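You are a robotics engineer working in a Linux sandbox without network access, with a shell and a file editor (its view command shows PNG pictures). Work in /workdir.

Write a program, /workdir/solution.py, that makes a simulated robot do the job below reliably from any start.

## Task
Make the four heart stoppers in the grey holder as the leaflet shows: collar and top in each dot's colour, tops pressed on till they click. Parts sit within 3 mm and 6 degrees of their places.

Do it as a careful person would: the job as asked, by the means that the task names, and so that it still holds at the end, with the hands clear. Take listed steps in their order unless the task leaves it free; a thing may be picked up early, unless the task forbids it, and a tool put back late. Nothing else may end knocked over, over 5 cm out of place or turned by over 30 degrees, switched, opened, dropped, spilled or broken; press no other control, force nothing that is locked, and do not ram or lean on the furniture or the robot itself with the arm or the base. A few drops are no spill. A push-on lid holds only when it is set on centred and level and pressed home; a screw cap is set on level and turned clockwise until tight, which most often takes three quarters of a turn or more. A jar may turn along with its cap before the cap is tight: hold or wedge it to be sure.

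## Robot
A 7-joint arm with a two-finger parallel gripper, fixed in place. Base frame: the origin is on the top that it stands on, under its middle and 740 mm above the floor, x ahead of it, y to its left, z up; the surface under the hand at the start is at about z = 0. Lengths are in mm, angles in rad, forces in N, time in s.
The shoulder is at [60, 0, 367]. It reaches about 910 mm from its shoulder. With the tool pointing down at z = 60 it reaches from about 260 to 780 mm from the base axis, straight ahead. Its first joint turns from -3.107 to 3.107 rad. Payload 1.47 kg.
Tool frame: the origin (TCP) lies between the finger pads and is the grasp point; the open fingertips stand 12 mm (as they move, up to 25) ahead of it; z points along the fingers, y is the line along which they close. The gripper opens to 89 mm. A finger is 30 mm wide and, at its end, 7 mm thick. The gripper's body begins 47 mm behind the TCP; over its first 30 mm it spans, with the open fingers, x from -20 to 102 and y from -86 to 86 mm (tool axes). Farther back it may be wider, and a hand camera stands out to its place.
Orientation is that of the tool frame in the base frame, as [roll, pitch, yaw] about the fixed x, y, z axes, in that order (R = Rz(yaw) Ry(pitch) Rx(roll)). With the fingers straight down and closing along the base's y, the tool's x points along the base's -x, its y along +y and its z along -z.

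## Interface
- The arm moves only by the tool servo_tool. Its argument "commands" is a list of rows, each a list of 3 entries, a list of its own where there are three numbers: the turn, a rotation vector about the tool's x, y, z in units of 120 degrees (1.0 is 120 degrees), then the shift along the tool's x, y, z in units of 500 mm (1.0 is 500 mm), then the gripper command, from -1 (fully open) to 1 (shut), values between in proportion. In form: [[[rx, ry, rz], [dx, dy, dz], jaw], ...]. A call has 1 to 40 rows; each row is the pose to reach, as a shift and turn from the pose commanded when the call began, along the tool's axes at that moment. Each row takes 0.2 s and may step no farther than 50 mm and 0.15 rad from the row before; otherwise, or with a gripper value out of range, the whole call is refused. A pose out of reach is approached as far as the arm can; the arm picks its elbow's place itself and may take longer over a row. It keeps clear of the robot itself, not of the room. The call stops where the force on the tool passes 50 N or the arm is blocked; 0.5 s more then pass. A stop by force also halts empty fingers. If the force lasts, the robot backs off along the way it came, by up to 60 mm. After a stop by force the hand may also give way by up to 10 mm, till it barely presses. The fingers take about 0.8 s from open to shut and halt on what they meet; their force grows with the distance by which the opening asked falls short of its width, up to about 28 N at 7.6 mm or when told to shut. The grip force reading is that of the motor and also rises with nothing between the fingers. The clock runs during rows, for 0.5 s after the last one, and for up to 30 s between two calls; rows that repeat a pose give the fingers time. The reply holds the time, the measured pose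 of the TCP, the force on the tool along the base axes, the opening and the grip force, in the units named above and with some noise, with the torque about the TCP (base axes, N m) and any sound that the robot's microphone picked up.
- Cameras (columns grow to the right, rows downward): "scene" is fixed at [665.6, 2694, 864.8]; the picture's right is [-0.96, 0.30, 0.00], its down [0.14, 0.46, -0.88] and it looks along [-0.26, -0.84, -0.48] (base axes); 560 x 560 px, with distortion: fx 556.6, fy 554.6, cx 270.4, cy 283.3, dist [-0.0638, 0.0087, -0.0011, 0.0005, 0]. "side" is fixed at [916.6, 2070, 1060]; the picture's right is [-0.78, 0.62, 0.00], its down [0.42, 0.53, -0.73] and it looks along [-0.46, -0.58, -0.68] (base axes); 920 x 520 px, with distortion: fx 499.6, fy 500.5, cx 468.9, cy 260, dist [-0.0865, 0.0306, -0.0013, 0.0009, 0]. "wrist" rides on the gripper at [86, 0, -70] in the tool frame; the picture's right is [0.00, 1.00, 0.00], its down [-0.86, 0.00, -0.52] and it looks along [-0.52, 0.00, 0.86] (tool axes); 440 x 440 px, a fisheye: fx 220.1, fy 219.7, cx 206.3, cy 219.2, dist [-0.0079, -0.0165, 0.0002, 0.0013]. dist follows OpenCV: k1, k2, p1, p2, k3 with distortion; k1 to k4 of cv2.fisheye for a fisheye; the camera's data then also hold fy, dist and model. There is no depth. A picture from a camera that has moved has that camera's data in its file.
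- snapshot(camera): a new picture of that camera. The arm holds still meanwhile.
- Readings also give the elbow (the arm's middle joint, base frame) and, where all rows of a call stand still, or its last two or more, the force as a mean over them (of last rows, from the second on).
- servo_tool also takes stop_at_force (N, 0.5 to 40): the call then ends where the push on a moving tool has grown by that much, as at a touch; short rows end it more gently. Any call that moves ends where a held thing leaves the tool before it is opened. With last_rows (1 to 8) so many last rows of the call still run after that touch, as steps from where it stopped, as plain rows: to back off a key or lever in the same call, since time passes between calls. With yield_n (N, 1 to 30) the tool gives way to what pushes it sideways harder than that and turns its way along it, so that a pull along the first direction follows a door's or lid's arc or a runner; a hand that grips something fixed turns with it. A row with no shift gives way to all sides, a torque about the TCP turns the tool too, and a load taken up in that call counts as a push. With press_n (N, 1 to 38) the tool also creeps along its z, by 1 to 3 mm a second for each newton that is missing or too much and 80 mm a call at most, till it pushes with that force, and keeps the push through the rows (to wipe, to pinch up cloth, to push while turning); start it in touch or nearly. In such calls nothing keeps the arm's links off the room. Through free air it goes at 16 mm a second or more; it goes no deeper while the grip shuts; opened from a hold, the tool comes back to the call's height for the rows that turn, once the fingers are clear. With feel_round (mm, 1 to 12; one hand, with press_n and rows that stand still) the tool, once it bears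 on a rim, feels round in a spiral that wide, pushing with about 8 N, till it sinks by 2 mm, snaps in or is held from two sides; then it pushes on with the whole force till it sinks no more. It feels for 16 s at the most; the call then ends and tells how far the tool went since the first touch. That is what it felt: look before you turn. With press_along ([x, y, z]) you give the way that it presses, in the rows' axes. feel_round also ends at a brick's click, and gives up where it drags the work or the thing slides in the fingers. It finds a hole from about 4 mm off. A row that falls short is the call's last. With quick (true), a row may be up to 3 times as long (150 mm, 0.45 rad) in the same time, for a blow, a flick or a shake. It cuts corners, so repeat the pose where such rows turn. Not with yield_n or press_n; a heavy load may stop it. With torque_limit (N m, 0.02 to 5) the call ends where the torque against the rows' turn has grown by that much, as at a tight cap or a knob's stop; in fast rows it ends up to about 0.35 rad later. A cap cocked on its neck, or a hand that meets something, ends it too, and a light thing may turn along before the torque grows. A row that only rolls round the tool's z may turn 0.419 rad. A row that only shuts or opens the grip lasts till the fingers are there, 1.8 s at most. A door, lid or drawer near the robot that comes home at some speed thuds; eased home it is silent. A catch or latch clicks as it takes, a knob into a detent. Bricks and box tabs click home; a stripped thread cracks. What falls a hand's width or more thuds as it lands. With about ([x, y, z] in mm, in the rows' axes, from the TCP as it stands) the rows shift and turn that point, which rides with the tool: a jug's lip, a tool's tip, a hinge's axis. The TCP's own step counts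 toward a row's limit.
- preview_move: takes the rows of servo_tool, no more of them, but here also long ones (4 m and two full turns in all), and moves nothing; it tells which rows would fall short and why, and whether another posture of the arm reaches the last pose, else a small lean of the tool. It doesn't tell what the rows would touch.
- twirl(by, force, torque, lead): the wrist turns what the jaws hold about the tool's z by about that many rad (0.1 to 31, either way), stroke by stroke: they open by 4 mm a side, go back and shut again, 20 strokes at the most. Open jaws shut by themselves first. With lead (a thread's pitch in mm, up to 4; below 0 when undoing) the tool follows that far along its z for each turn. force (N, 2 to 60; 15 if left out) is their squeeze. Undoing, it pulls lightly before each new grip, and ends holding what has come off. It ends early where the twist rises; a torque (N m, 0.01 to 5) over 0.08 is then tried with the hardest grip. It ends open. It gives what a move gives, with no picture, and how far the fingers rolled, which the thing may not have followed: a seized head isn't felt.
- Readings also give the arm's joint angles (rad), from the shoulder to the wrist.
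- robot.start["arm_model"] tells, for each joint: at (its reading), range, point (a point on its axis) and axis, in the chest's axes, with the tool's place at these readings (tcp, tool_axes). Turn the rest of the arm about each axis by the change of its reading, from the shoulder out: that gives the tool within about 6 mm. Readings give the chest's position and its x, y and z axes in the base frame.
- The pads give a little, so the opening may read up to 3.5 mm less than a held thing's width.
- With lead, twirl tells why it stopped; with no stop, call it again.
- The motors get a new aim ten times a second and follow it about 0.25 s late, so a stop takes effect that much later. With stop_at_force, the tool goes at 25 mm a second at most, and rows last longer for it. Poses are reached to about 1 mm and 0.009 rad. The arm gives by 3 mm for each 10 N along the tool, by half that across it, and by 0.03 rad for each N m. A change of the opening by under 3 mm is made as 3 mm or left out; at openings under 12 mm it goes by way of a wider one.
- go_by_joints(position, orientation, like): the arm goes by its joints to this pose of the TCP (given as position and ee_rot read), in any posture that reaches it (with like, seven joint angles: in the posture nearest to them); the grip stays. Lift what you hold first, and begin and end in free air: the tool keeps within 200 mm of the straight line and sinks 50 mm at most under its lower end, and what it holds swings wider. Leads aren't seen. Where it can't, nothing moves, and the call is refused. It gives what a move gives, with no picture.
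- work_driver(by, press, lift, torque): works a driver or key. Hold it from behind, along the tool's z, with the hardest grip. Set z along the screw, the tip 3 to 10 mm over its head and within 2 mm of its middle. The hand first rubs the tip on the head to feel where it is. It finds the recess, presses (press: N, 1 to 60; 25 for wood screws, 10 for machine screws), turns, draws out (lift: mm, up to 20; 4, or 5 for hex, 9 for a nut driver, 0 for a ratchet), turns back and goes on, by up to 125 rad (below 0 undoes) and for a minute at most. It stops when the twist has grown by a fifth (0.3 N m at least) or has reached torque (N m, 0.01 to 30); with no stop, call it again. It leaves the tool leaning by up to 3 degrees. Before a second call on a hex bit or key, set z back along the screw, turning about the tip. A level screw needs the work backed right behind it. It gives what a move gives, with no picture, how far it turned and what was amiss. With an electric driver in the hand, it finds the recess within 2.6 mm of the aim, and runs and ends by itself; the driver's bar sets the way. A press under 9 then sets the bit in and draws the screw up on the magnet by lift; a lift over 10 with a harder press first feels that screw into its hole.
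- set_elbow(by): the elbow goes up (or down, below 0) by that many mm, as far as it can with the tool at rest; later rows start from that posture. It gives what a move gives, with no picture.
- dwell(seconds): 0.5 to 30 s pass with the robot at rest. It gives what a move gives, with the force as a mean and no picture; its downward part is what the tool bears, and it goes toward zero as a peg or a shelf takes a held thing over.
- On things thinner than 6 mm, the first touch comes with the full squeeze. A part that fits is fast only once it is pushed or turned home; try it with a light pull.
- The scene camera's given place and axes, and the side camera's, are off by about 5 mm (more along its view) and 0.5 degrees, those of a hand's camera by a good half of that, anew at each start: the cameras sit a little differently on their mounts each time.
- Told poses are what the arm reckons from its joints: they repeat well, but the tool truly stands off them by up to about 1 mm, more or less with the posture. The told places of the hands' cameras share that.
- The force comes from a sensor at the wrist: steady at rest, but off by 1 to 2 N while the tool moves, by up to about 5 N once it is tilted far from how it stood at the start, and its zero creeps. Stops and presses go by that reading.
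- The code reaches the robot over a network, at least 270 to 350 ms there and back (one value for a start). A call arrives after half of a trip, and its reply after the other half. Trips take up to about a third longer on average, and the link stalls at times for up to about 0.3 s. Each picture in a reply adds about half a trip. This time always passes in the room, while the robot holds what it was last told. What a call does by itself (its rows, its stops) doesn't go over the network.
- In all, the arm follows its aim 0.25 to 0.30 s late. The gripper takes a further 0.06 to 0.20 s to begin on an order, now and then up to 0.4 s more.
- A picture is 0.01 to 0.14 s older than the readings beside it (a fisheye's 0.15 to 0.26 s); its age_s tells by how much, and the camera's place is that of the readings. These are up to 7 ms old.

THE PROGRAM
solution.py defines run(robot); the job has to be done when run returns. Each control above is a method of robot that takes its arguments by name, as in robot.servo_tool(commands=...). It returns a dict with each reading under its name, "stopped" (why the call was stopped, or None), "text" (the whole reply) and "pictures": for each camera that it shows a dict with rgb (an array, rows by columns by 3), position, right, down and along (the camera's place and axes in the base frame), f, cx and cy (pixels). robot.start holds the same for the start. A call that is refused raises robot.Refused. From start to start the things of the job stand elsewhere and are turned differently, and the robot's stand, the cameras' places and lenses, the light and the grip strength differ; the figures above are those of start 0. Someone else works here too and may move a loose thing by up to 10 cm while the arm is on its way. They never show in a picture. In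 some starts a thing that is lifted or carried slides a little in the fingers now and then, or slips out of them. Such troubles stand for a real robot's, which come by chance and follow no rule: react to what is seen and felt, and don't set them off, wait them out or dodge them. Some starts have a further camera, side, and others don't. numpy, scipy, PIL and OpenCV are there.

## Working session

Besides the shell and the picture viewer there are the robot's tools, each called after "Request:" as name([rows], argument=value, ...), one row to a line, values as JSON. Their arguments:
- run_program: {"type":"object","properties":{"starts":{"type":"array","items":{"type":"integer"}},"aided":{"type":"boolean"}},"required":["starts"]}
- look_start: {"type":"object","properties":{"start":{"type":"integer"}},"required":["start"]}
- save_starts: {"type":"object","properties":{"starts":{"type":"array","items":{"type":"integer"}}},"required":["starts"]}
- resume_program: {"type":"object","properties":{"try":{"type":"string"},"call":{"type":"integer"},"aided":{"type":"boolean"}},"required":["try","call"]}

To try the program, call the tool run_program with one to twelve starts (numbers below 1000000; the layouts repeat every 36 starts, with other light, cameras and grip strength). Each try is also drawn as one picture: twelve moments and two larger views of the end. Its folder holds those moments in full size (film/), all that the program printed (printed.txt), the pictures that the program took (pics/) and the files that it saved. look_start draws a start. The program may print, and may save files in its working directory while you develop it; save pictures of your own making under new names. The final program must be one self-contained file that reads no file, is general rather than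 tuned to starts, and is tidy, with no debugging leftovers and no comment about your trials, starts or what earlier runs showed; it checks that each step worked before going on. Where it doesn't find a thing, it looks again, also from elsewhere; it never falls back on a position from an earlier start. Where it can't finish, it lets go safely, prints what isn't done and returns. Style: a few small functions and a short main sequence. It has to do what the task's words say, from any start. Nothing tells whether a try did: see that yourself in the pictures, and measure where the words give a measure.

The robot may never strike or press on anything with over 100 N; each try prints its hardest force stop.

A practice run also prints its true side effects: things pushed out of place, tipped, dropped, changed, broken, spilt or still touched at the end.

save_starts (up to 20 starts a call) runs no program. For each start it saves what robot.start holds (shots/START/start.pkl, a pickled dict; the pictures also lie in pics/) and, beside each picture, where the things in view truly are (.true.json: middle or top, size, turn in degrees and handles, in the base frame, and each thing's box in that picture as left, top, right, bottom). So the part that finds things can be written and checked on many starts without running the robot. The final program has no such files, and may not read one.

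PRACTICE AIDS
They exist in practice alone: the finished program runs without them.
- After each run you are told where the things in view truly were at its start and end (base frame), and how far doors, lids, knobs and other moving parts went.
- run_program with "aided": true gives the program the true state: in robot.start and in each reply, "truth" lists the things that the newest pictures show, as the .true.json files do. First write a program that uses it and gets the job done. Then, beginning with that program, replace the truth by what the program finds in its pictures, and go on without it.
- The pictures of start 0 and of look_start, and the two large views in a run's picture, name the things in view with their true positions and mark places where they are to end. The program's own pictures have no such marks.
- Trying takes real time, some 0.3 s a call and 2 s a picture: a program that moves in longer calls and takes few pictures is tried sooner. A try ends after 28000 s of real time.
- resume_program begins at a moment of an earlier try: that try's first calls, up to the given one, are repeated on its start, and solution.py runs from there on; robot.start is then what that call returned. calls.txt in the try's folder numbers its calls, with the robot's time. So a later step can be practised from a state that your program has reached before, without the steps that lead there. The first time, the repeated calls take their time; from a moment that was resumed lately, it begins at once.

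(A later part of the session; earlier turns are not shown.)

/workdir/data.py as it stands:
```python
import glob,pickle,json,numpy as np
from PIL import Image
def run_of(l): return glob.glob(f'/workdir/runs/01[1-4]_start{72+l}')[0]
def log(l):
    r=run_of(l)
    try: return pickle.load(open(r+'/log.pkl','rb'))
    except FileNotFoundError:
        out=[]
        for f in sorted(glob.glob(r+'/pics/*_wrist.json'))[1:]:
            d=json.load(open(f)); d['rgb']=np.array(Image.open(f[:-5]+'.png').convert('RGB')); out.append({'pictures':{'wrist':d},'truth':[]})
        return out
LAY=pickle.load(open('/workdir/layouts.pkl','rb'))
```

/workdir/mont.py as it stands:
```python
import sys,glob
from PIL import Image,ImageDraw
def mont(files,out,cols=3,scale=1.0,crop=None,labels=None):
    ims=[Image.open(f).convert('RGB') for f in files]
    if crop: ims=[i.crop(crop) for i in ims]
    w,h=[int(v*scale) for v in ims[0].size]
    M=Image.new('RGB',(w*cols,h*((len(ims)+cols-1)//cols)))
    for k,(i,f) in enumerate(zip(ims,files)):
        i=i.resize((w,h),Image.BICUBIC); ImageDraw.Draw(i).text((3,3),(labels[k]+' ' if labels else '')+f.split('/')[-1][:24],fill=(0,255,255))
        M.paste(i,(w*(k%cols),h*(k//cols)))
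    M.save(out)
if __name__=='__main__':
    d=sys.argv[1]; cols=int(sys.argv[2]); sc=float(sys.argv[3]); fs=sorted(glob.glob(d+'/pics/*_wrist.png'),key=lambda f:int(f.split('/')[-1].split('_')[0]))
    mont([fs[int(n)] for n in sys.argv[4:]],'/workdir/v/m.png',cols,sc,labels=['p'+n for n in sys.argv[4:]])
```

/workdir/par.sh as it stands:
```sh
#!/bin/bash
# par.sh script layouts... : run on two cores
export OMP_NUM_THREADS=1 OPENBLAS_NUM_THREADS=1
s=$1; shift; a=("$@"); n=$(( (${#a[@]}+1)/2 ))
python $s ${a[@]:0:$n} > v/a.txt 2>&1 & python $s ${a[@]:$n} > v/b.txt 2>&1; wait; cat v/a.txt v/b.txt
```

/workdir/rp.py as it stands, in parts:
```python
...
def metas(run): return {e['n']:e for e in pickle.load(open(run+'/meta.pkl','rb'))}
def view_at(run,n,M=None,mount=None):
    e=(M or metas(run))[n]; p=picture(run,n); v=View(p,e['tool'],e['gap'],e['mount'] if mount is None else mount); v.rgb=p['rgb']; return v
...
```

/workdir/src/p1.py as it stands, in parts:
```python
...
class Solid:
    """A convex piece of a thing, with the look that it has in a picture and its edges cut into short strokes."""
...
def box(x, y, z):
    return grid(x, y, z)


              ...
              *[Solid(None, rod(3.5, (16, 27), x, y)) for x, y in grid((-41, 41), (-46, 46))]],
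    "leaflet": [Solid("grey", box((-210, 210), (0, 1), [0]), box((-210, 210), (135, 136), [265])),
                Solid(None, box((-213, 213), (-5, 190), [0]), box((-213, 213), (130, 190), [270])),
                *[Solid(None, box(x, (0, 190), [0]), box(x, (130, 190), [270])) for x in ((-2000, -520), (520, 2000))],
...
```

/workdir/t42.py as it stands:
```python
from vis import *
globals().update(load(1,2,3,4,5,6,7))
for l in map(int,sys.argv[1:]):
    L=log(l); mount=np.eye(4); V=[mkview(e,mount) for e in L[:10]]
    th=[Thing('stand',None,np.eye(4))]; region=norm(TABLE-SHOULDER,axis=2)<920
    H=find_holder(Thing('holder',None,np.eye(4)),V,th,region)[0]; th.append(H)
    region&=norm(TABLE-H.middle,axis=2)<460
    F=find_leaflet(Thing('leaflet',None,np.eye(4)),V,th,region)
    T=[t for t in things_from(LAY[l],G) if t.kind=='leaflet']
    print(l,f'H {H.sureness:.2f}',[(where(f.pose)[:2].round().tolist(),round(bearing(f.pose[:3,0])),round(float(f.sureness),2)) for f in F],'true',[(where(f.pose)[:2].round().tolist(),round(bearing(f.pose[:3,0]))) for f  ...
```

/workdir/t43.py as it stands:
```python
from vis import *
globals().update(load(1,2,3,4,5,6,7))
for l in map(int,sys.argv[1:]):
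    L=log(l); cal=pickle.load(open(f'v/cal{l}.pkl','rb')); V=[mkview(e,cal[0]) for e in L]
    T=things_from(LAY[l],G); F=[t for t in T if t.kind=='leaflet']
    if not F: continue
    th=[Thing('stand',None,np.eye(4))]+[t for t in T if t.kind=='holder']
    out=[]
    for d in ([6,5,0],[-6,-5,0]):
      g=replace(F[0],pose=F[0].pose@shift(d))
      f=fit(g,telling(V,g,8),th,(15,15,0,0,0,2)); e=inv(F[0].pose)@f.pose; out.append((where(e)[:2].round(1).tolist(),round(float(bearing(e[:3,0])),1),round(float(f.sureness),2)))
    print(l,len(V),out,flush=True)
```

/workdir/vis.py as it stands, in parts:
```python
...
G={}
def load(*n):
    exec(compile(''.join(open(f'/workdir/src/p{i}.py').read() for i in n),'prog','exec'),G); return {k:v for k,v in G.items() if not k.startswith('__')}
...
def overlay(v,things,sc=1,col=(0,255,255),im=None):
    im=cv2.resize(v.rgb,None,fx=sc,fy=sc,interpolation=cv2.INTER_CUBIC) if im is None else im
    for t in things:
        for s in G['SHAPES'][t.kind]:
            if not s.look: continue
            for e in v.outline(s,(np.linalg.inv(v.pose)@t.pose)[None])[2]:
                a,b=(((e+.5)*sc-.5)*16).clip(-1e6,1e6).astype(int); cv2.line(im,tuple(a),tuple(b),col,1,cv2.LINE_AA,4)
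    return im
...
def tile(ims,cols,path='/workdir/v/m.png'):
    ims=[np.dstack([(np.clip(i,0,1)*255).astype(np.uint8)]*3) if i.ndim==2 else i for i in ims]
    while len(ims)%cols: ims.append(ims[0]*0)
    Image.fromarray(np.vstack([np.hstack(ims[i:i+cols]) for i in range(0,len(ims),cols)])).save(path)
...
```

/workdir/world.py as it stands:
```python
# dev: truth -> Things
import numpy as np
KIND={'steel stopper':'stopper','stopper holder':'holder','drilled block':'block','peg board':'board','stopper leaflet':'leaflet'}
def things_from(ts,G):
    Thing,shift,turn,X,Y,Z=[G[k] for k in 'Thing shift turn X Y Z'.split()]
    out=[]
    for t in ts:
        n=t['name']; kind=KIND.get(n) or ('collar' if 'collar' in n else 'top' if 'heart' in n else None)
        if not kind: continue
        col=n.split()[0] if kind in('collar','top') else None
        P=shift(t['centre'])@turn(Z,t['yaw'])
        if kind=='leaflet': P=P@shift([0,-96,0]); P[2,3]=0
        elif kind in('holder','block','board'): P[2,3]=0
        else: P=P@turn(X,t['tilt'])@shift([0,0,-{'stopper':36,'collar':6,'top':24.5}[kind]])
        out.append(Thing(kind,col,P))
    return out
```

View /workdir/v/m.png

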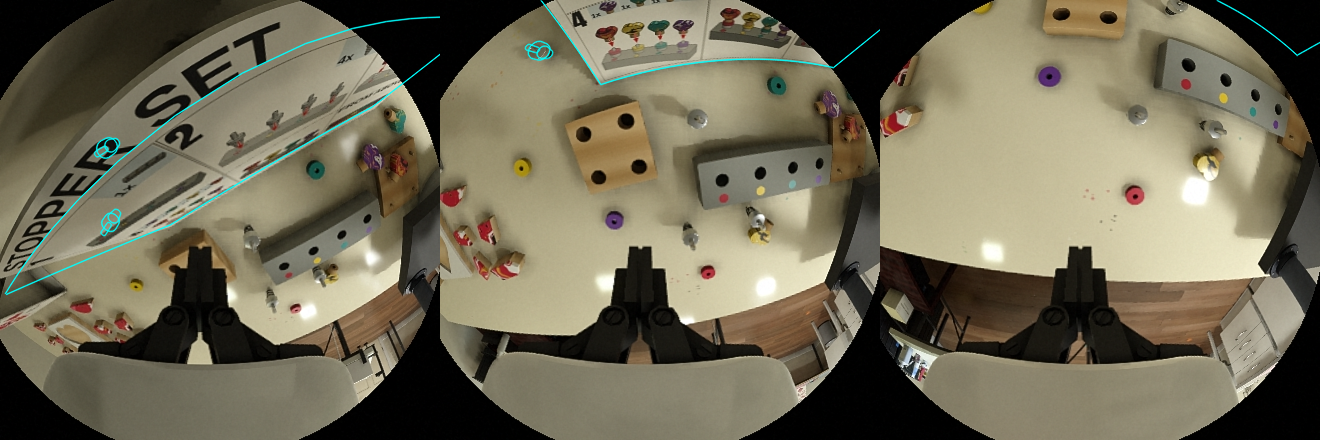

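```bash
cd /workdir && for s in 16 6; do echo == $s; grep -n -B7 -A3 "SETBACK" runs/023_start$s/log.txt | grep -v "find \|sits" | cut -c1-230; done; grep -h -B1 "study" runs/023_start{15,16,6,13,1}/log.txt | grep -v "^--" | sed 's/.*find top//; s/.*study//' | paste - - | awk '{print $1,$(NF-13),$(NF-12),$0}' | cut -c1-170 | sed 's/.*\] l/l/' | sort -k2 | head -30
```

```text
== 16
72-[317s p42]     servo_tool call 132 [103.7, 460.0, 32.5] F [-0.2, -0.3, 0.7] gap 48.0 stopped in row 19: t []
73-[322s p43]   refit red top [ 85.5 449.4  24.5] lean 0 sure 0.71/231 ERR [ 0.5  0.4 -0.5] tilt 0 dyaw -0 by [1.4 0.7 0. ]
75-[332s p45]   study yellow top [184.1 305.2  19.2] lean 115 sure 0.95/963 ERR [0.1 0.2 0.2] tilt 115 dyaw 0
76-[332s p45] PICK yellow top [184.1 305.2  19.2] cost 10.1 width 48/66 tilt 5 [ 1.5  0.  -0.3  2.7  0.1  0.5  0.7]
77-[345s p46]   refit yellow top [184.1 304.9  19.2] lean 115 sure 1.02/334 ERR [ 0.1 -0.1  0.2] tilt 115 dyaw 1 by [-0.1 -0.3  0. ]
78-[349s p47]   refit yellow top [187.4 307.1  19.2] lean 115 sure 0.20/426 ERR [ 85.4 -43.9   9.2] tilt 93 dyaw 15 by [3.3 2.2 0. ]
79:[349s p47] SETBACK the yellow top is no longer where it was
80-[353s p47] SURVEY collar
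--
216-[898s p107]     servo_tool call 385 [309.5, 227.1, 125.8] F [-0.2, -0.6, 0.1] gap 17.9 stopped in row 7: th []
217-[902s p107]     servo_tool call 388 [309.3, 225.0, 125.8] F [-0.4, -0.5, 0.2] gap 17.9 stopped in row 6: th []
218-[906s p107]     servo_tool call 391 [310.3, 223.2, 125.6] F [-0.6, -1.0, 0.2] gap 17.9 stopped in row 6: th []
219-[911s p107]     servo_tool call 394 [311.2, 222.6, 125.7] F [-0.5, -0.5, 0.1] gap 17.9 stopped in row 6: th []
220-[916s p107]     servo_tool call 397 [312.3, 221.9, 125.7] F [-0.5, -0.6, 0.4] gap 17.9 stopped in row 7: th []
221-[920s p107]     servo_tool call 400 [314.1, 222.4, 125.4] F [-0.7, -0.7, 0.5] gap 17.9 stopped in row 6: th []
222-[925s p107]     servo_tool call 403 [315.9, 223.3, 125.4] F [-0.7, -0.7, 0.6] gap 17.9 stopped in row 7: th []
223:[928s p107] SETBACK the purple top does not go on
224-[930s p107] SET DOWN [180. 512.   0.] lean 0 tool tilt 10
225-[938s p108]     servo_tool call 409 [180.1, 513.8, 47.8] F [-0.5, -0.8, 0.6] gap 17.9 stopped in row 14: t []
226-[944s p109]   refit purple top [179.6 514.3  24.5] lean 0 sure 0.72/160 ERR [-0.4  8.3 -0.5] tilt 0 dyaw -0 by [-0.5  1.8  0. ]
== 6
130-[578s p71]   refit holder [417.5  12.6  20. ] lean 0 sure 0.47/1443 ERR [-0.5 -1.4  0. ] tilt 0 dyaw 0 by [-0.1 -0.2  0. ]
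131-[588s p71]     servo_tool call 244 [389.7, 2.4, 82.3] F [0.2, 0.3, 0.3] gap 30.0 stopped in row 31: t []
132-[588s p71]   threaded -0.9 [0.7 0.2]
133-[593s p72]   refit yellow collar [388.7   1.7  60. ] lean 0 sure 0.73/149 ERR [-0.3 -0.3  0. ] tilt 0 dyaw -32 by [ 1.  -0.4  0. ]
134-[593s p72] PICK teal collar [363.3 180.9   6. ] cost 1.7 width 30/48 tilt 10 [ 0.5  0.2 -0.   2.5  0.   0.7  0. ]
135-[598s p73]   refit teal collar [364.  180.5   6. ] lean 0 sure 0.80/148 ERR [-1.  -0.5  0. ] tilt 0 dyaw 70 by [ 0.7 -0.4  0. ]
136-[602s p74]   refit teal collar [364.5 180.4   6. ] lean 0 sure 0.87/181 ERR [-0.5 -0.6  0. ] tilt 0 dyaw 70 by [ 0.4 -0.1  0. ]
137:[614s p74] SETBACK the teal collar could not be gripped
138-[618s p74] SURVEY collar
--
206-[872s p110]     servo_tool call 367 [390.7, 3.1, 114.7] F [0.3, -0.1, 0.4] gap 18.0 stopped in row 19: t []
207-[872s p110]   threaded 0.8 [ 1.8 -0.3]
208-[875s p110]     servo_tool call 368 [390.6, 3.5, 112.8] F [0.3, 0.1, -1.1] gap 18.0 stopped in row 12: t ['heard: snap']
209-[881s p111]   refit yellow top [386.6   0.9  90.5] lean 0 sure 0.59/169 ERR [-2.4 -1.1 -0.5] tilt 0 dyaw -2 by [-1.1 -1.8  0. ]
210-[881s p111] PICK teal top [162.  -91.4  40.5] cost 12.1 width 18/28 tilt 50 [ 0.2 -0.1  0.2  2.8 -0.4  1.2 -0.2]
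211-[885s p112]   refit teal top [162.6 -90.7  40.5] lean 0 sure 0.72/239 ERR [-0.4 -0.7 -0.5] tilt 0 dyaw 1 by [0.6 0.8 0. ]
212-[889s p113]   refit teal top [162.4 -90.4  40.5] lean 0 sure 0.77/300 ERR [-0.6 -0.4 -0.5] tilt 0 dyaw -2 by [-0.2  0.2  0. ]
213:[895s p113] SETBACK the teal top could not be gripped
214-[898s p113] SURVEY top
lean 108 sure 0.80/585 ERR [-0.5  0.7 -0. ] tilt 109 dyaw 1
lean 115 sure 0.95/963 ERR [0.1 0.2 0.2] tilt 115 dyaw 0
lean 120 sure 0.71/724 ERR [ 0.4 -0.  -0.1] tilt 120 dyaw -1
lean 76 sure 0.91/790 ERR [-0.3  0.2  0.1] tilt 78 dyaw -2
lean 78 sure 0.77/640 ERR [ 0.   0.1 -0.7] tilt 77 dyaw -1
lean 79 sure 0.84/702 ERR [-0.9 -0.3 -1.2] tilt 80 dyaw 2
lean 92 sure 0.71/724 ERR [ 0.1 -1.2  0.4] tilt 93 dyaw 0
lean 92 sure 0.73/624 ERR [-0.  -1.1 -0.1] tilt 93 dyaw 0
lean 92 sure 0.84/757 ERR [-0.4 -0.1  0.1] tilt 93 dyaw 0
lean 92 sure 1.04/683 ERR [-0.2  0.3  0.5] tilt 93 dyaw 1
lean 93 sure 0.75/756 ERR [ 1.1  0.1 -0.1] tilt 93 dyaw 1
lean 93 sure 0.76/571 ERR [ 1.  -0.3 -0.2] tilt 93 dyaw 1
lean 93 sure 0.84/790 ERR [ 1.  -0.2  0.7] tilt 93 dyaw -0
lean 93 sure 0.89/998 ERR [ 0.9 -0.1 -0. ] tilt 93 dyaw -1
lean 93 sure 0.92/912 ERR [ 0.2 -0.3  0.1] tilt 93 dyaw -0
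lean 93 sure 0.99/770 ERR [ 0.5 -0.   0.2] tilt 93 dyaw 0
lean 93 sure 1.02/971 ERR [-1.1  0.1 -0.6] tilt 93 dyaw 1
lean 93 sure 1.04/868 ERR [ 1.3 -0.4  0.5] tilt 93 dyaw -0
lean 94 sure 0.79/578 ERR [-0.7  1.  -0.5] tilt 93 dyaw 1
lean 94 sure 0.86/755 ERR [-1.1  0.1  0.5] tilt 93 dyaw -2
lean 94 sure 0.88/737 ERR [ 0.3 -0.  -0.2] tilt 93 dyaw 1
lean 94 sure 0.89/631 ERR [ 1.2 -0.1  0.9] tilt 93 dyaw 0
lean 94 sure 0.93/643 ERR [ 0.   1.  -0.4] tilt 93 dyaw 0
lean 94 sure 0.96/680 ERR [-0.4 -0.1 -1.3] tilt 93 dyaw 1
```

```bash
cd /workdir && export OMP_NUM_THREADS=1 OPENBLAS_NUM_THREADS=1 && grep -n -A12 "PICK purple top" runs/023_start16/log.txt | sed -n '14,32p' | cut -c1-230; sed -n 226,232p runs/023_start16/log.txt | cut -c1-200; python - <<'E'
import pickle,numpy as np
np.set_printoptions(precision=1,suppress=True,linewidth=200)
P=pickle.load(open('runs/023_start6/path.pkl','rb'))
for e in P:
    if 596<e[2]<616 or 880<e[2]<898: print(e[0],e[1],e[2],e[3],np.array(e[4]),e[5],e[6])
E
python mont.py runs/023_start16 3 1 105 106 107
```

```text
--
194:[808s p103] PICK purple top [404.6 127.6  24.5] cost 1.5 width 18/36 tilt 10 [ 0.4  0.2  0.   2.4 -0.   0.7 -0. ]
195-[813s p104]   refit purple top [412.  131.5  24.5] lean 0 sure 0.72/228 ERR [ 7.   4.5 -0.5] tilt 0 dyaw -1 by [ 7.4  3.9 -0. ]
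196-[818s p105]   refit purple top [410.8 130.7  24.5] lean 0 sure 0.66/279 ERR [ 5.8  3.7 -0.5] tilt 0 dyaw 4 by [-1.2 -0.8  0. ]
197-[828s p105]   gap 17.9
198-[830s p105] PUT IN 3 [313.8 224.   66. ] tool tilt 10
199-[830s p106]   load purple top [313.3 223.6 193.2] lean 0 sure 0.77/640 ERR [-0.7  6.6  7.2] tilt 0 dyaw 0 by [-1.2  0.  -7.1]
200-[830s p106]   refit holder [304.5 317.3  20. ] lean 0 sure 0.50/967 ERR [-0.5  1.3  0. ] tilt 0 dyaw 0 by [-0.3  0.5  0. ]
201-[834s p107]   load purple top [312.5 224.1 137.2] lean 0 sure 0.77/640 ERR [-0.5  7.1  7.2] tilt 0 dyaw 1 by [-0.1 -0.  -0.5]
202-[834s p107]   refit holder [304.2 316.7  20. ] lean 0 sure 0.47/1094 ERR [-0.8  0.7  0. ] tilt 0 dyaw 1 by [-0.3 -0.6  0. ]
203-[838s p107]     servo_tool call 346 [313.1, 225.6, 125.8] F [-0.5, -0.3, 0.3] gap 17.9 stopped in row 3: th []
204-[843s p107]     servo_tool call 349 [314.2, 224.8, 125.9] F [-0.5, -0.3, 0.2] gap 17.9 stopped in row 5: th []
205-[847s p107]     servo_tool call 352 [313.7, 226.7, 125.9] F [-0.4, -0.2, -0.3] gap 17.9 stopped in row 6: th []
206-[852s p107]     servo_tool call 355 [311.7, 226.7, 125.7] F [-0.5, -0.2, 0.0] gap 17.9 stopped in row 6: th []
--
270:[1099s p132] PICK purple top [180.  506.6  24.5] cost 1.1 width 18/36 tilt 0 [ 1.3  0.4  0.   2.  -0.   0.7 -0.2]
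271-[1104s p133]   refit purple top [179.8 504.4  24.5] lean 0 sure 0.90/148 ERR [-0.2 -1.6 -0.5] tilt 0 dyaw 0 by [-0.2 -2.2  0. ]
272-[1107s p134]   refit purple top [179.9 504.7  24.5] lean 0 sure 0.88/186 ERR [-0.1 -1.3 -0.5] tilt 0 dyaw 1 by [0.1 0.4 0. ]
273-[1118s p134]   gap 17.9
[944s p109]   refit purple top [179.6 514.3  24.5] lean 0 sure 0.72/160 ERR [-0.4  8.3 -0.5] tilt 0 dyaw -0 by [-0.5  1.8  0. ]
[947s p109] SURVEY top
[961s p115]   find holder None ['[303.6 316.8  20. ] l0 0.40']
[961s p115]   find leaflet None ['[491.4 321.5   0. ] l0 0.38']
[983s p119]   refit holder [304.  316.7  20. ] lean 0 sure 0.45/4814 ERR [-1.   0.7 -0. ] tilt 0 dyaw 1 by [ 0.4 -0.1  0. ]
[983s p119]   sits red top 0 True red top [307.  408.3  91.7] lean 0 sure 0.88/962 ERR [ 0.  -0.7  0.7] tilt 0 dyaw 0 by [-0.5 -1.5  1.2]
[983s p119]   sits yellow collar 1 True yellow collar [309.2 348.4  61.1] lean 0 sure 1.12/627 ERR [-0.8  0.4  1.1] tilt 0 dyaw -16 by [-0.   0.5  1.1]
248 servo_tool 596.5 [389.4, 2.5, 177.3] [ 0.  -0.1  0.   2.6 -0.   0.8  0. ] [0.3, -0.3, -0.1] 48.0
249 go_by_joints 598.3 [376.3, 188.8, 123.3] [0.5 0.2 0.  2.5 0.  0.7 0. ] [0.3, -0.2, -0.3] 48.0
251 servo_tool 601.9 [370.1, 184.0, 78.4] [ 0.5  0.3  0.   2.5 -0.   0.5  0. ] [0.2, -0.1, -0.2] 48.0
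253 servo_tool 607.0 [365.5, 181.0, 28.5] [ 0.5  0.5  0.   2.5 -0.   0.4  0. ] [0.3, 0.0, 0.0] 48.0
254 servo_tool 609.2 [365.4, 181.0, 28.6] [ 0.5  0.5  0.   2.5 -0.   0.4  0. ] [0.3, 0.0, -0.2] 0.0
255 servo_tool 611.3 [365.5, 181.0, 28.5] [ 0.5  0.5  0.   2.5 -0.   0.4  0. ] [0.1, -0.2, -0.1] 48.4
256 servo_tool 614.5 [378.0, 187.7, 123.3] [ 0.5  0.2  0.   2.5 -0.   0.7  0. ] [0.2, 0.1, -0.4] 48.4
257 servo_tool 615.8 [377.7, 188.1, 140.0] [ 0.5  0.1  0.   2.5 -0.   0.7  0. ] [0.2, -0.2, -0.7] 48.4
371 servo_tool 881.4 [390.7, 3.0, 207.7] [ 0.  -0.2  0.   2.6 -0.1  0.9 -0.4] [0.2, -0.1, 0.0] 30.0
373 servo_tool 883.7 [390.6, 3.0, 207.5] [ 0.  -0.2  0.   2.6 -0.1  0.9 -0.4] [0.2, 0.0, -0.4] 27.2
374 go_by_joints 885.1 [200.8, -34.9, 164.6] [ 0.2 -0.1  0.2  2.8 -0.4  1.2 -0.2] [0.4, 0.2, -0.1] 27.2
376 servo_tool 888.9 [185.0, -54.8, 120.1] [ 0.1  0.   0.2  2.9 -0.6  1.  -0.1] [0.7, 0.1, 0.1] 27.2
378 servo_tool 891.5 [181.8, -59.8, 111.2] [ 0.1  0.1  0.2  2.9 -0.6  1.  -0.1] [1.1, 0.1, -0.3] 27.2
379 servo_tool 894.8 [208.1, -19.9, 205.8] [ 0.3 -0.2  0.2  2.8 -0.4  1.4 -0.3] [0.5, 0.2, 0.0] 27.2
380 servo_tool 896.1 [208.0, -19.9, 205.7] [ 0.3 -0.2  0.2  2.8 -0.4  1.4 -0.3] [0.6, 0.2, -0.2] 27.2
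```

View /workdir/v/m.png

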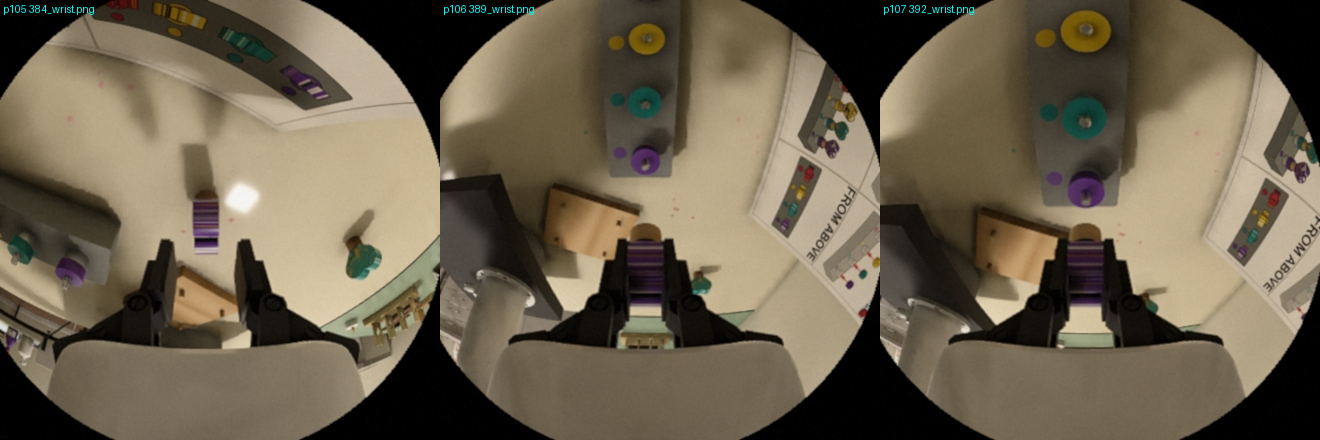

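```bash
cd /workdir && grep -A14 "PICK teal top" runs/023_start6/log.txt | tail -16 | cut -c1-220; grep "TRUTH moved" runs/023_*/log.txt | cut -c1-160; python - <<'E'
import pickle,numpy as np
np.set_printoptions(precision=2,suppress=True,linewidth=200)
P=pickle.load(open('runs/023_start6/path.pkl','rb'))
for e in P:
    if 950<e[2]<1000 and e[3][0]<260: print(e[0],e[1],e[2],e[3],np.array(e[4]),e[5],e[6])
E
sed -n '376,380p' runs/023_start6/calls.txt | cut -c1-300
```

```text
--
[958s p130] PICK teal top [163.6 -91.5  40.5] cost 16.1 width 18/28 tilt 60 [ 0.4  0.1  0.1  2.7 -0.4  1.3 -0.2]
[975s p131]   refit teal top [164.1 -89.6  40.5] lean 0 sure 0.68/257 ERR [ 1.1  0.4 -0.5] tilt 0 dyaw 1 by [0.5 1.9 0. ]
[979s p132]   refit teal top [161.7 -91.5  40.5] lean 0 sure 0.75/308 ERR [-1.3 -1.5 -0.5] tilt 0 dyaw -3 by [-2.5 -1.9  0. ]
[990s p132]   gap 18.0
[993s p132] PUT IN 2 [441.3  33.9  66. ] tool tilt 60
[993s p133]   load teal top [441.4  33.7 185.2] lean 0 sure 0.60/538 ERR [-1.6 -0.3  0.2] tilt 0 dyaw -1 by [-0.  0. -0.]
[993s p133]   refit holder [416.8  14.1  20. ] lean 0 sure 0.41/509 ERR [-1.2  0.1  0. ] tilt 0 dyaw 0 by [-0.7  1.   0. ]
[997s p134]   load teal top [440.6  35.1 136.7] lean 0 sure 0.60/538 ERR [-1.4  0.1 -0.3] tilt 0 dyaw 0 by [-0.2  0.  -0.1]
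[997s p134]   refit holder [417.8  13.4  20. ] lean 0 sure 0.49/706 ERR [-0.2 -0.6  0. ] tilt 0 dyaw 0 by [ 0.9 -0.7  0. ]
[1004s p134]     servo_tool call 434 [460.6, 44.8, 123.5] F [0.4, 0.3, 1.5] gap 18.0 stopped in row 19: t []
[1004s p134]   threaded 2.1 [ 0.  -0.3]
[1008s p134]     servo_tool call 435 [462.5, 45.5, 117.9] F [-2.1, 0.4, 22.6] gap 18.0  ['heard: snap']
[1014s p135]   refit teal top [439.4  33.8  90.5] lean 0 sure 0.99/259 ERR [-2.6 -0.2 -0.5] tilt 0 dyaw -1 by [-2.2 -0.3  0. ]
[1014s p135] PICK purple top [ 371.4 -354.5   24.5] cost 1.6 width 18/36 tilt 0 [-0.8  0.3 -0.   2.2  0.   0.6  0.1]
[1022s p136]   refit purple top [ 370.4 -354.1   24.5] lean 0 sure 0.80/152 ERR [-0.6 -1.1 -0.5] tilt 0 dyaw 1 by [-1.1  0.3  0. ]
421 go_by_joints 974.7 [202.8, -34.4, 166.7] [ 0.43  0.08  0.03  2.73 -0.44  1.34 -0.15] [0.9, 0.3, -0.1] 28.0
423 servo_tool 978.6 [186.9, -53.3, 121.4] [ 0.42  0.23  0.01  2.79 -0.55  1.16 -0.07] [0.9, 0.1, 0.0] 28.0
425 servo_tool 984.5 [174.6, -73.7, 71.6] [ 0.32  0.45 -0.02  2.76 -0.67  0.99  0.04] [0.9, 0.3, 0.3] 28.0
426 servo_tool 986.3 [174.5, -73.7, 71.7] [ 0.32  0.45 -0.02  2.76 -0.67  0.99  0.04] [0.7, 0.5, 0.4] 18.0
427 servo_tool 989.8 [202.2, -34.3, 166.0] [ 0.37  0.09  0.08  2.73 -0.44  1.34 -0.15] [0.7, 0.2, 0.0] 18.0
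376 888.9 s servo_tool
377 889.3 s snapshot
378 891.5 s servo_tool
379 894.8 s servo_tool
380 896.1 s servo_tool
```

```bash
cd /workdir && python - <<'E'
import pickle,numpy as np,glob
np.set_printoptions(precision=2,suppress=True,linewidth=200)
A=[]
for f in glob.glob('runs/0[12]*/path.pkl'):
    for e in pickle.load(open(f,'rb')): A.append((e[4][3],f[5:16],e[0],e[1],e[3],e[4]))
A.sort(reverse=True)
seen=set()
for a in A[:60]:
    k=(a[1],round(a[0],1))
    if k in seen: continue
    seen.add(k); print(a)
E
grep -h "REFUSED" runs/023*/log.txt | cut -c1-200 | head
```

```text
(2.993, '023_start1/', 220, 'servo_tool', [274.8, 115.6, 123.2], [0.731, -0.213, -0.063, 2.993, 2.204, 0.077, 0.782])
(2.993, '020_start15', 619, 'servo_tool', [51.4, 184.7, 181.1], [1.026, -0.436, -0.056, 2.993, 0.607, 1.107, -2.585])
(2.944, '023_start31', 342, 'go_by_joints', [63.2, 292.9, 141.3], [1.419, -0.194, -0.028, 2.944, 1.445, 0.487, 0.513])
(2.92, '023_start6/', 378, 'servo_tool', [181.8, -59.8, 111.2], [0.127, 0.075, 0.187, 2.92, -0.634, 0.998, -0.093])
(2.889, '023_start1/', 213, 'go_by_joints', [333.3, 160.8, 144.8], [0.588, -0.157, -0.075, 2.889, 1.632, 0.309, 0.714])
(2.882, '020_start14', 123, 'servo_tool', [240.4, 26.2, 95.0], [0.611, 0.106, 0.106, 2.882, -0.829, 0.864, -0.155])
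(2.873, '020_start12', 115, 'go_by_joints', [245.1, -82.6, 166.4], [-0.492, -0.339, -0.023, 2.873, 0.112, 0.946, 0.197])
(2.869, '023_start13', 168, 'go_by_joints', [335.2, 133.7, 358.6], [-0.354, -0.347, -0.129, 2.869, -1.843, -1.087, -0.225])
(2.848, '023_start6/', 374, 'go_by_joints', [200.8, -34.9, 164.6], [0.182, -0.117, 0.239, 2.848, -0.419, 1.222, -0.239])
(2.848, '023_start13', 426, 'servo_tool', [182.9, 275.4, 133.0], [1.093, -0.112, 0.065, 2.848, 0.014, 0.405, -0.384])
(2.847, '020_start15', 611, 'go_by_joints', [105.8, 214.4, 154.5], [1.197, -0.253, 0.044, 2.847, 0.206, 0.871, 2.388])
(2.845, '020_start14', 120, 'go_by_joints', [240.7, 11.1, 145.1], [0.093, -0.183, 0.176, 2.845, -0.185, 0.972, 1.028])
(2.841, '023_start1/', 216, 'servo_tool', [287.0, 130.1, 78.1], [0.63, 0.098, -0.066, 2.841, 2.621, 0.223, 0.29])
(2.836, '020_start12', 196, 'servo_tool', [182.6, -192.8, 79.0], [-1.105, 0.086, 0.124, 2.836, -0.147, 0.518, 0.024])
[574s p76] REFUSED go_by_joints it found no way there; nothing moved {'position': [436.0041377982645, -84.8420369391492, 133.1289011986721], 'orientation': [-3.139019416172826, -1.0495540321544299, 1.
[479s p60] REFUSED go_by_joints it found no way there; nothing moved {'position': [355.06655505250114, -361.77757999041467, 134.10568493584537], 'orientation': [3.135291447306642, -0.8688724761329963,
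```

```bash
cd /workdir && export OMP_NUM_THREADS=1 OPENBLAS_NUM_THREADS=1 && cat > t45.py <<'E'
from rp import *
from vis import overlay,tile,crop,label,G,things_from,LAY
import cv2
run='runs/023_start1'; M=metas(run)
F=[t for t in things_from(LAY[1],G) if t.kind=='leaflet'][0]
ims=[]
for n in (15,3,2):
    v=view_at(run,n,M,M[18]['mount']); im=None
    for (y,z),col in (((135,265),(0,255,255)),((153,260),(255,0,0)),((150,265),(0,255,0))):
        G['SHAPES']['leaflet'][0]=Solid("grey", box((-210, 210), (0, 1), [0]), box((-210, 210), (y, y+1), [z]))
        im=overlay(v,[F],2,col,im)
    ims.append(im[:,:])
tile([cv2.resize(i,(660,660),interpolation=cv2.INTER_AREA) for i in ims],3)
E
python t45.py
```

```text
(no output)
```

View /workdir/v/m.png

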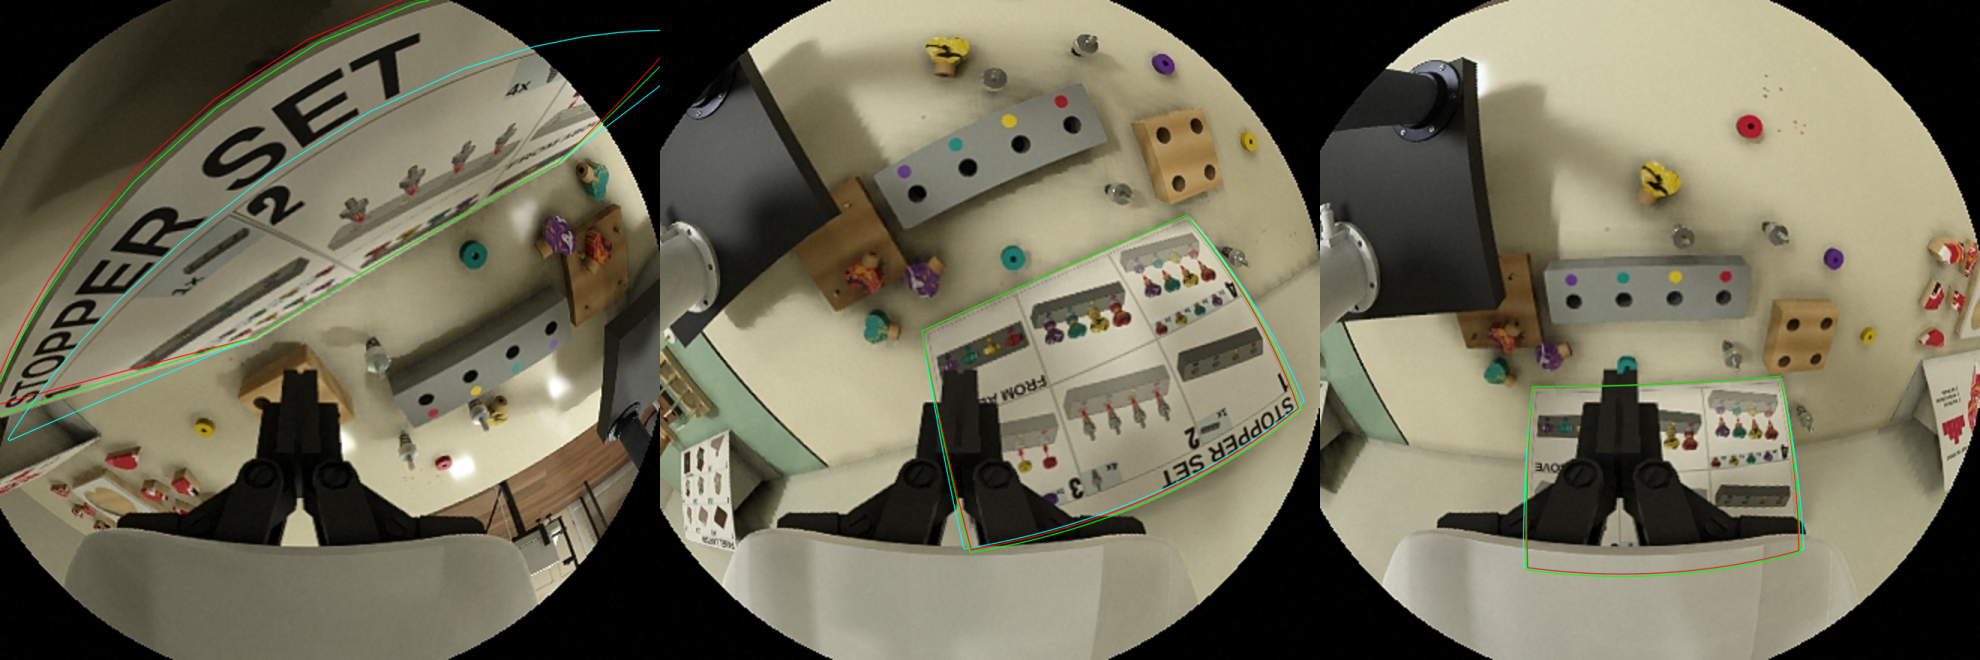

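```bash
cd /workdir && export OMP_NUM_THREADS=1 OPENBLAS_NUM_THREADS=1 && python - <<'E'
s=open('src/p1.py').read()
s=s.replace("box((-210, 210), (135, 136), [265])","box((-210, 210), (150, 152), [265])")
s=s.replace("box((-213, 213), (-5, 190), [0]), box((-213, 213), (130, 190), [270])","box((-213, 213), (-4, 190), [0]), box((-213, 213), (146, 190), [270])")
open('src/p1.py','w').write(s)
E
./par.sh t42.py $(seq 0 35) | cut -c1-130 | awk '{print}' | sed 's/true.*//' | cut -c1-90 | paste - - ; ./par.sh t43.py 1 2 7 11 14 25 34 30 | cut -c1-50; cat t16.py
```

```text
0 H 0.55 [([730.0, 117.0], -134, 0.53), ([730.0, 117.0], -134, 0.53)] 	1 H 0.57 [([336.0, 401.0], -90, 0.42), ([5.0, 270.0], -5, 0.11)] 
2 H 0.46 [([586.0, -104.0], -136, 0.32), ([713.0, -156.0], -70, 0.04)] 	3 H 0.51 [([486.0, 239.0], -91, 0.37)] 
4 H 0.36 [([385.0, 300.0], -90, 0.35), ([32.0, 279.0], 0, 0.09)] 	5 H 0.49 [([451.0, -135.0], -136, 0.38)] 
6 H 0.35 [([530.0, -70.0], -131, 0.3)] 	7 H 0.54 [([450.0, -493.0], -180, 0.44)] 
8 H 0.47 [([573.0, 497.0], 0, 0.45), ([573.0, 497.0], 0, 0.45)] 	9 H 0.59 [([298.0, -387.0], 179, 0.46)] 
10 H 0.52 [([593.0, -86.0], -137, 0.37)] 	11 H 0.52 [([426.0, 287.0], -90, 0.35)] 
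12 H 0.48 [([524.0, -13.0], -136, 0.33)] 	13 H 0.50 [([384.0, 349.0], -90, 0.32), ([9.0, 281.0], -10, 0.15)] 
14 H 0.55 [([435.0, 245.0], -91, 0.35), ([63.0, 278.0], 2, 0.14)] 	15 H 0.52 [([484.0, 350.0], -90, 0.41), ([24.0, 271.0], -2, 0.09)] 
16 H 0.51 [([491.0, 320.0], -90, 0.41), ([261.0, 210.0], -76, 0.07)] 	17 H 0.54 [([542.0, 80.0], -138, 0.53)] 
18 H 0.38 [([555.0, -129.0], -135, 0.35), ([748.0, 63.0], -135, 0.11)] 	19 H 0.47 [([654.0, 46.0], -134, 0.38), ([619.0, -227.0], -47, 0.09)] 
20 H 0.48 [([589.0, 116.0], -135, 0.47), ([100.0, 234.0], 6, 0.08)] 	21 H 0.57 [([435.0, 330.0], -90, 0.39), ([58.0, 269.0], 1, 0.15)] 
22 H 0.51 [([485.0, 348.0], -90, 0.39), ([486.0, 348.0], -90, 0.39)] 	23 H 0.48 [([452.0, 486.0], 0, 0.43), ([446.0, 483.0], -2, 0.31)] 
24 H 0.45 [([483.0, 277.0], -91, 0.39), ([338.0, 127.0], -93, 0.12)] 	25 H 0.36 [([548.0, -72.0], -135, 0.4)] 
26 H 0.49 [([348.0, -424.0], -178, 0.34)] 	27 H 0.45 [([531.0, -13.0], -136, 0.37), ([66.0, 260.0], 15, 0.08)] 
28 H 0.49 [([486.0, 335.0], -90, 0.37), ([282.0, 460.0], -2, 0.14)] 	29 H 0.55 [([435.0, 246.0], -90, 0.36), ([61.0, 283.0], 2, 0.14)] 
30 H 0.46 [([377.0, 311.0], -90, 0.31), ([30.0, 329.0], 1, 0.11)] 	31 H 0.53 [([550.0, 489.0], 0, 0.57), ([394.0, 416.0], -74, 0.09)] 
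32 H 0.57 [([458.0, -483.0], 180, 0.47), ([601.0, -486.0], 179, 0.27)] 	33 H 0.62 [([486.0, -130.0], -135, 0.42), ([485.0, -130.0], -135, 0.42)] 
34 H 0.37 [([423.0, 284.0], -92, 0.35), ([61.0, 278.0], 2, 0.12)] 	35 H 0.50 [([451.0, -484.0], -180, 0.5)] 
1 16 [([-0.4, 0.7], 0.1, 0.47), ([-0.3, 0.6], 0.1,
2 16 [([-2.5, 1.0], -0.7, 0.37), ([-2.7, 1.1], -0.
7 16 [([-1.1, 3.4], -0.0, 0.42), ([-1.2, 3.5], 0.1
11 16 [([-3.5, 1.1], -0.5, 0.38), ([-3.6, 1.1], -0
14 16 [([-1.6, 2.4], -0.2, 0.41), ([-1.8, 2.5], -0
25 16 [([-2.0, 2.0], -0.5, 0.39), ([-2.2, 2.4], -0
34 16 [([-1.2, 0.2], -0.1, 0.39), ([-1.1, 0.1], -0
30 16 [([-0.2, -0.1], -0.2, 0.35), ([-0.3, -0.3], 
from t12 import *
for l in map(int,sys.argv[1:]):
    if l in (0,8,31): continue
    t0=time.time(); V,th,things=big(l); H=things[1]; allowed=(norm(TABLE-H.middle,axis=2)<580)&(norm(TABLE-SHOULDER,axis=2)<900); s=f'{l} collars'
    for c in COLOURS:
        r=find_collars(c,V,things,allowed)
        if not(r[0].sureness>.8 and d(r[0],th)[0]<3 and (len(r)<2 or r[1].sureness<.55)): s+=f' {c[0]} {sh(r,th,2)}'
        if r and r[0].sureness>.6: things.append(r[0])
    s+=' | tops'
    for c in COLOURS:
        r=find_tops(c,V,things,allowed); t=r[0]; things.append(t); e,o=d(t,th)
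        other=[x for x in r if norm(x.middle-t.middle)>15 or ang(x.pose[:3,2],t.pose[:3,2])>40]
        if e>3.5 or ang(t.pose[:3,2],o.pose[:3,2])>8 or other[0].sureness>t.sureness-.12: s+=f' {c[0]} {sh(r,th,1)} {herr(t,o)} tilt{lean(o.pose):.0f} z{o.middle[2]:.0f} ({other[0].sureness:.2f} e{d(other[0],th)[0]:.0f})'
    pickle.dump([(t.kind,t.colour,t.pose) for t in things],open(f'v/col{l}.pkl','wb'))
    r=find_stoppers(V,things,allowed); keep=[]
    for t in r:
        if all(norm(t.middle-k.middle)>30 for k in keep): keep.append(t)
    s+=' | st '+sh(keep,th,6)
    print(s,f't{time.time()-t0:.0f}',flush=True)
```

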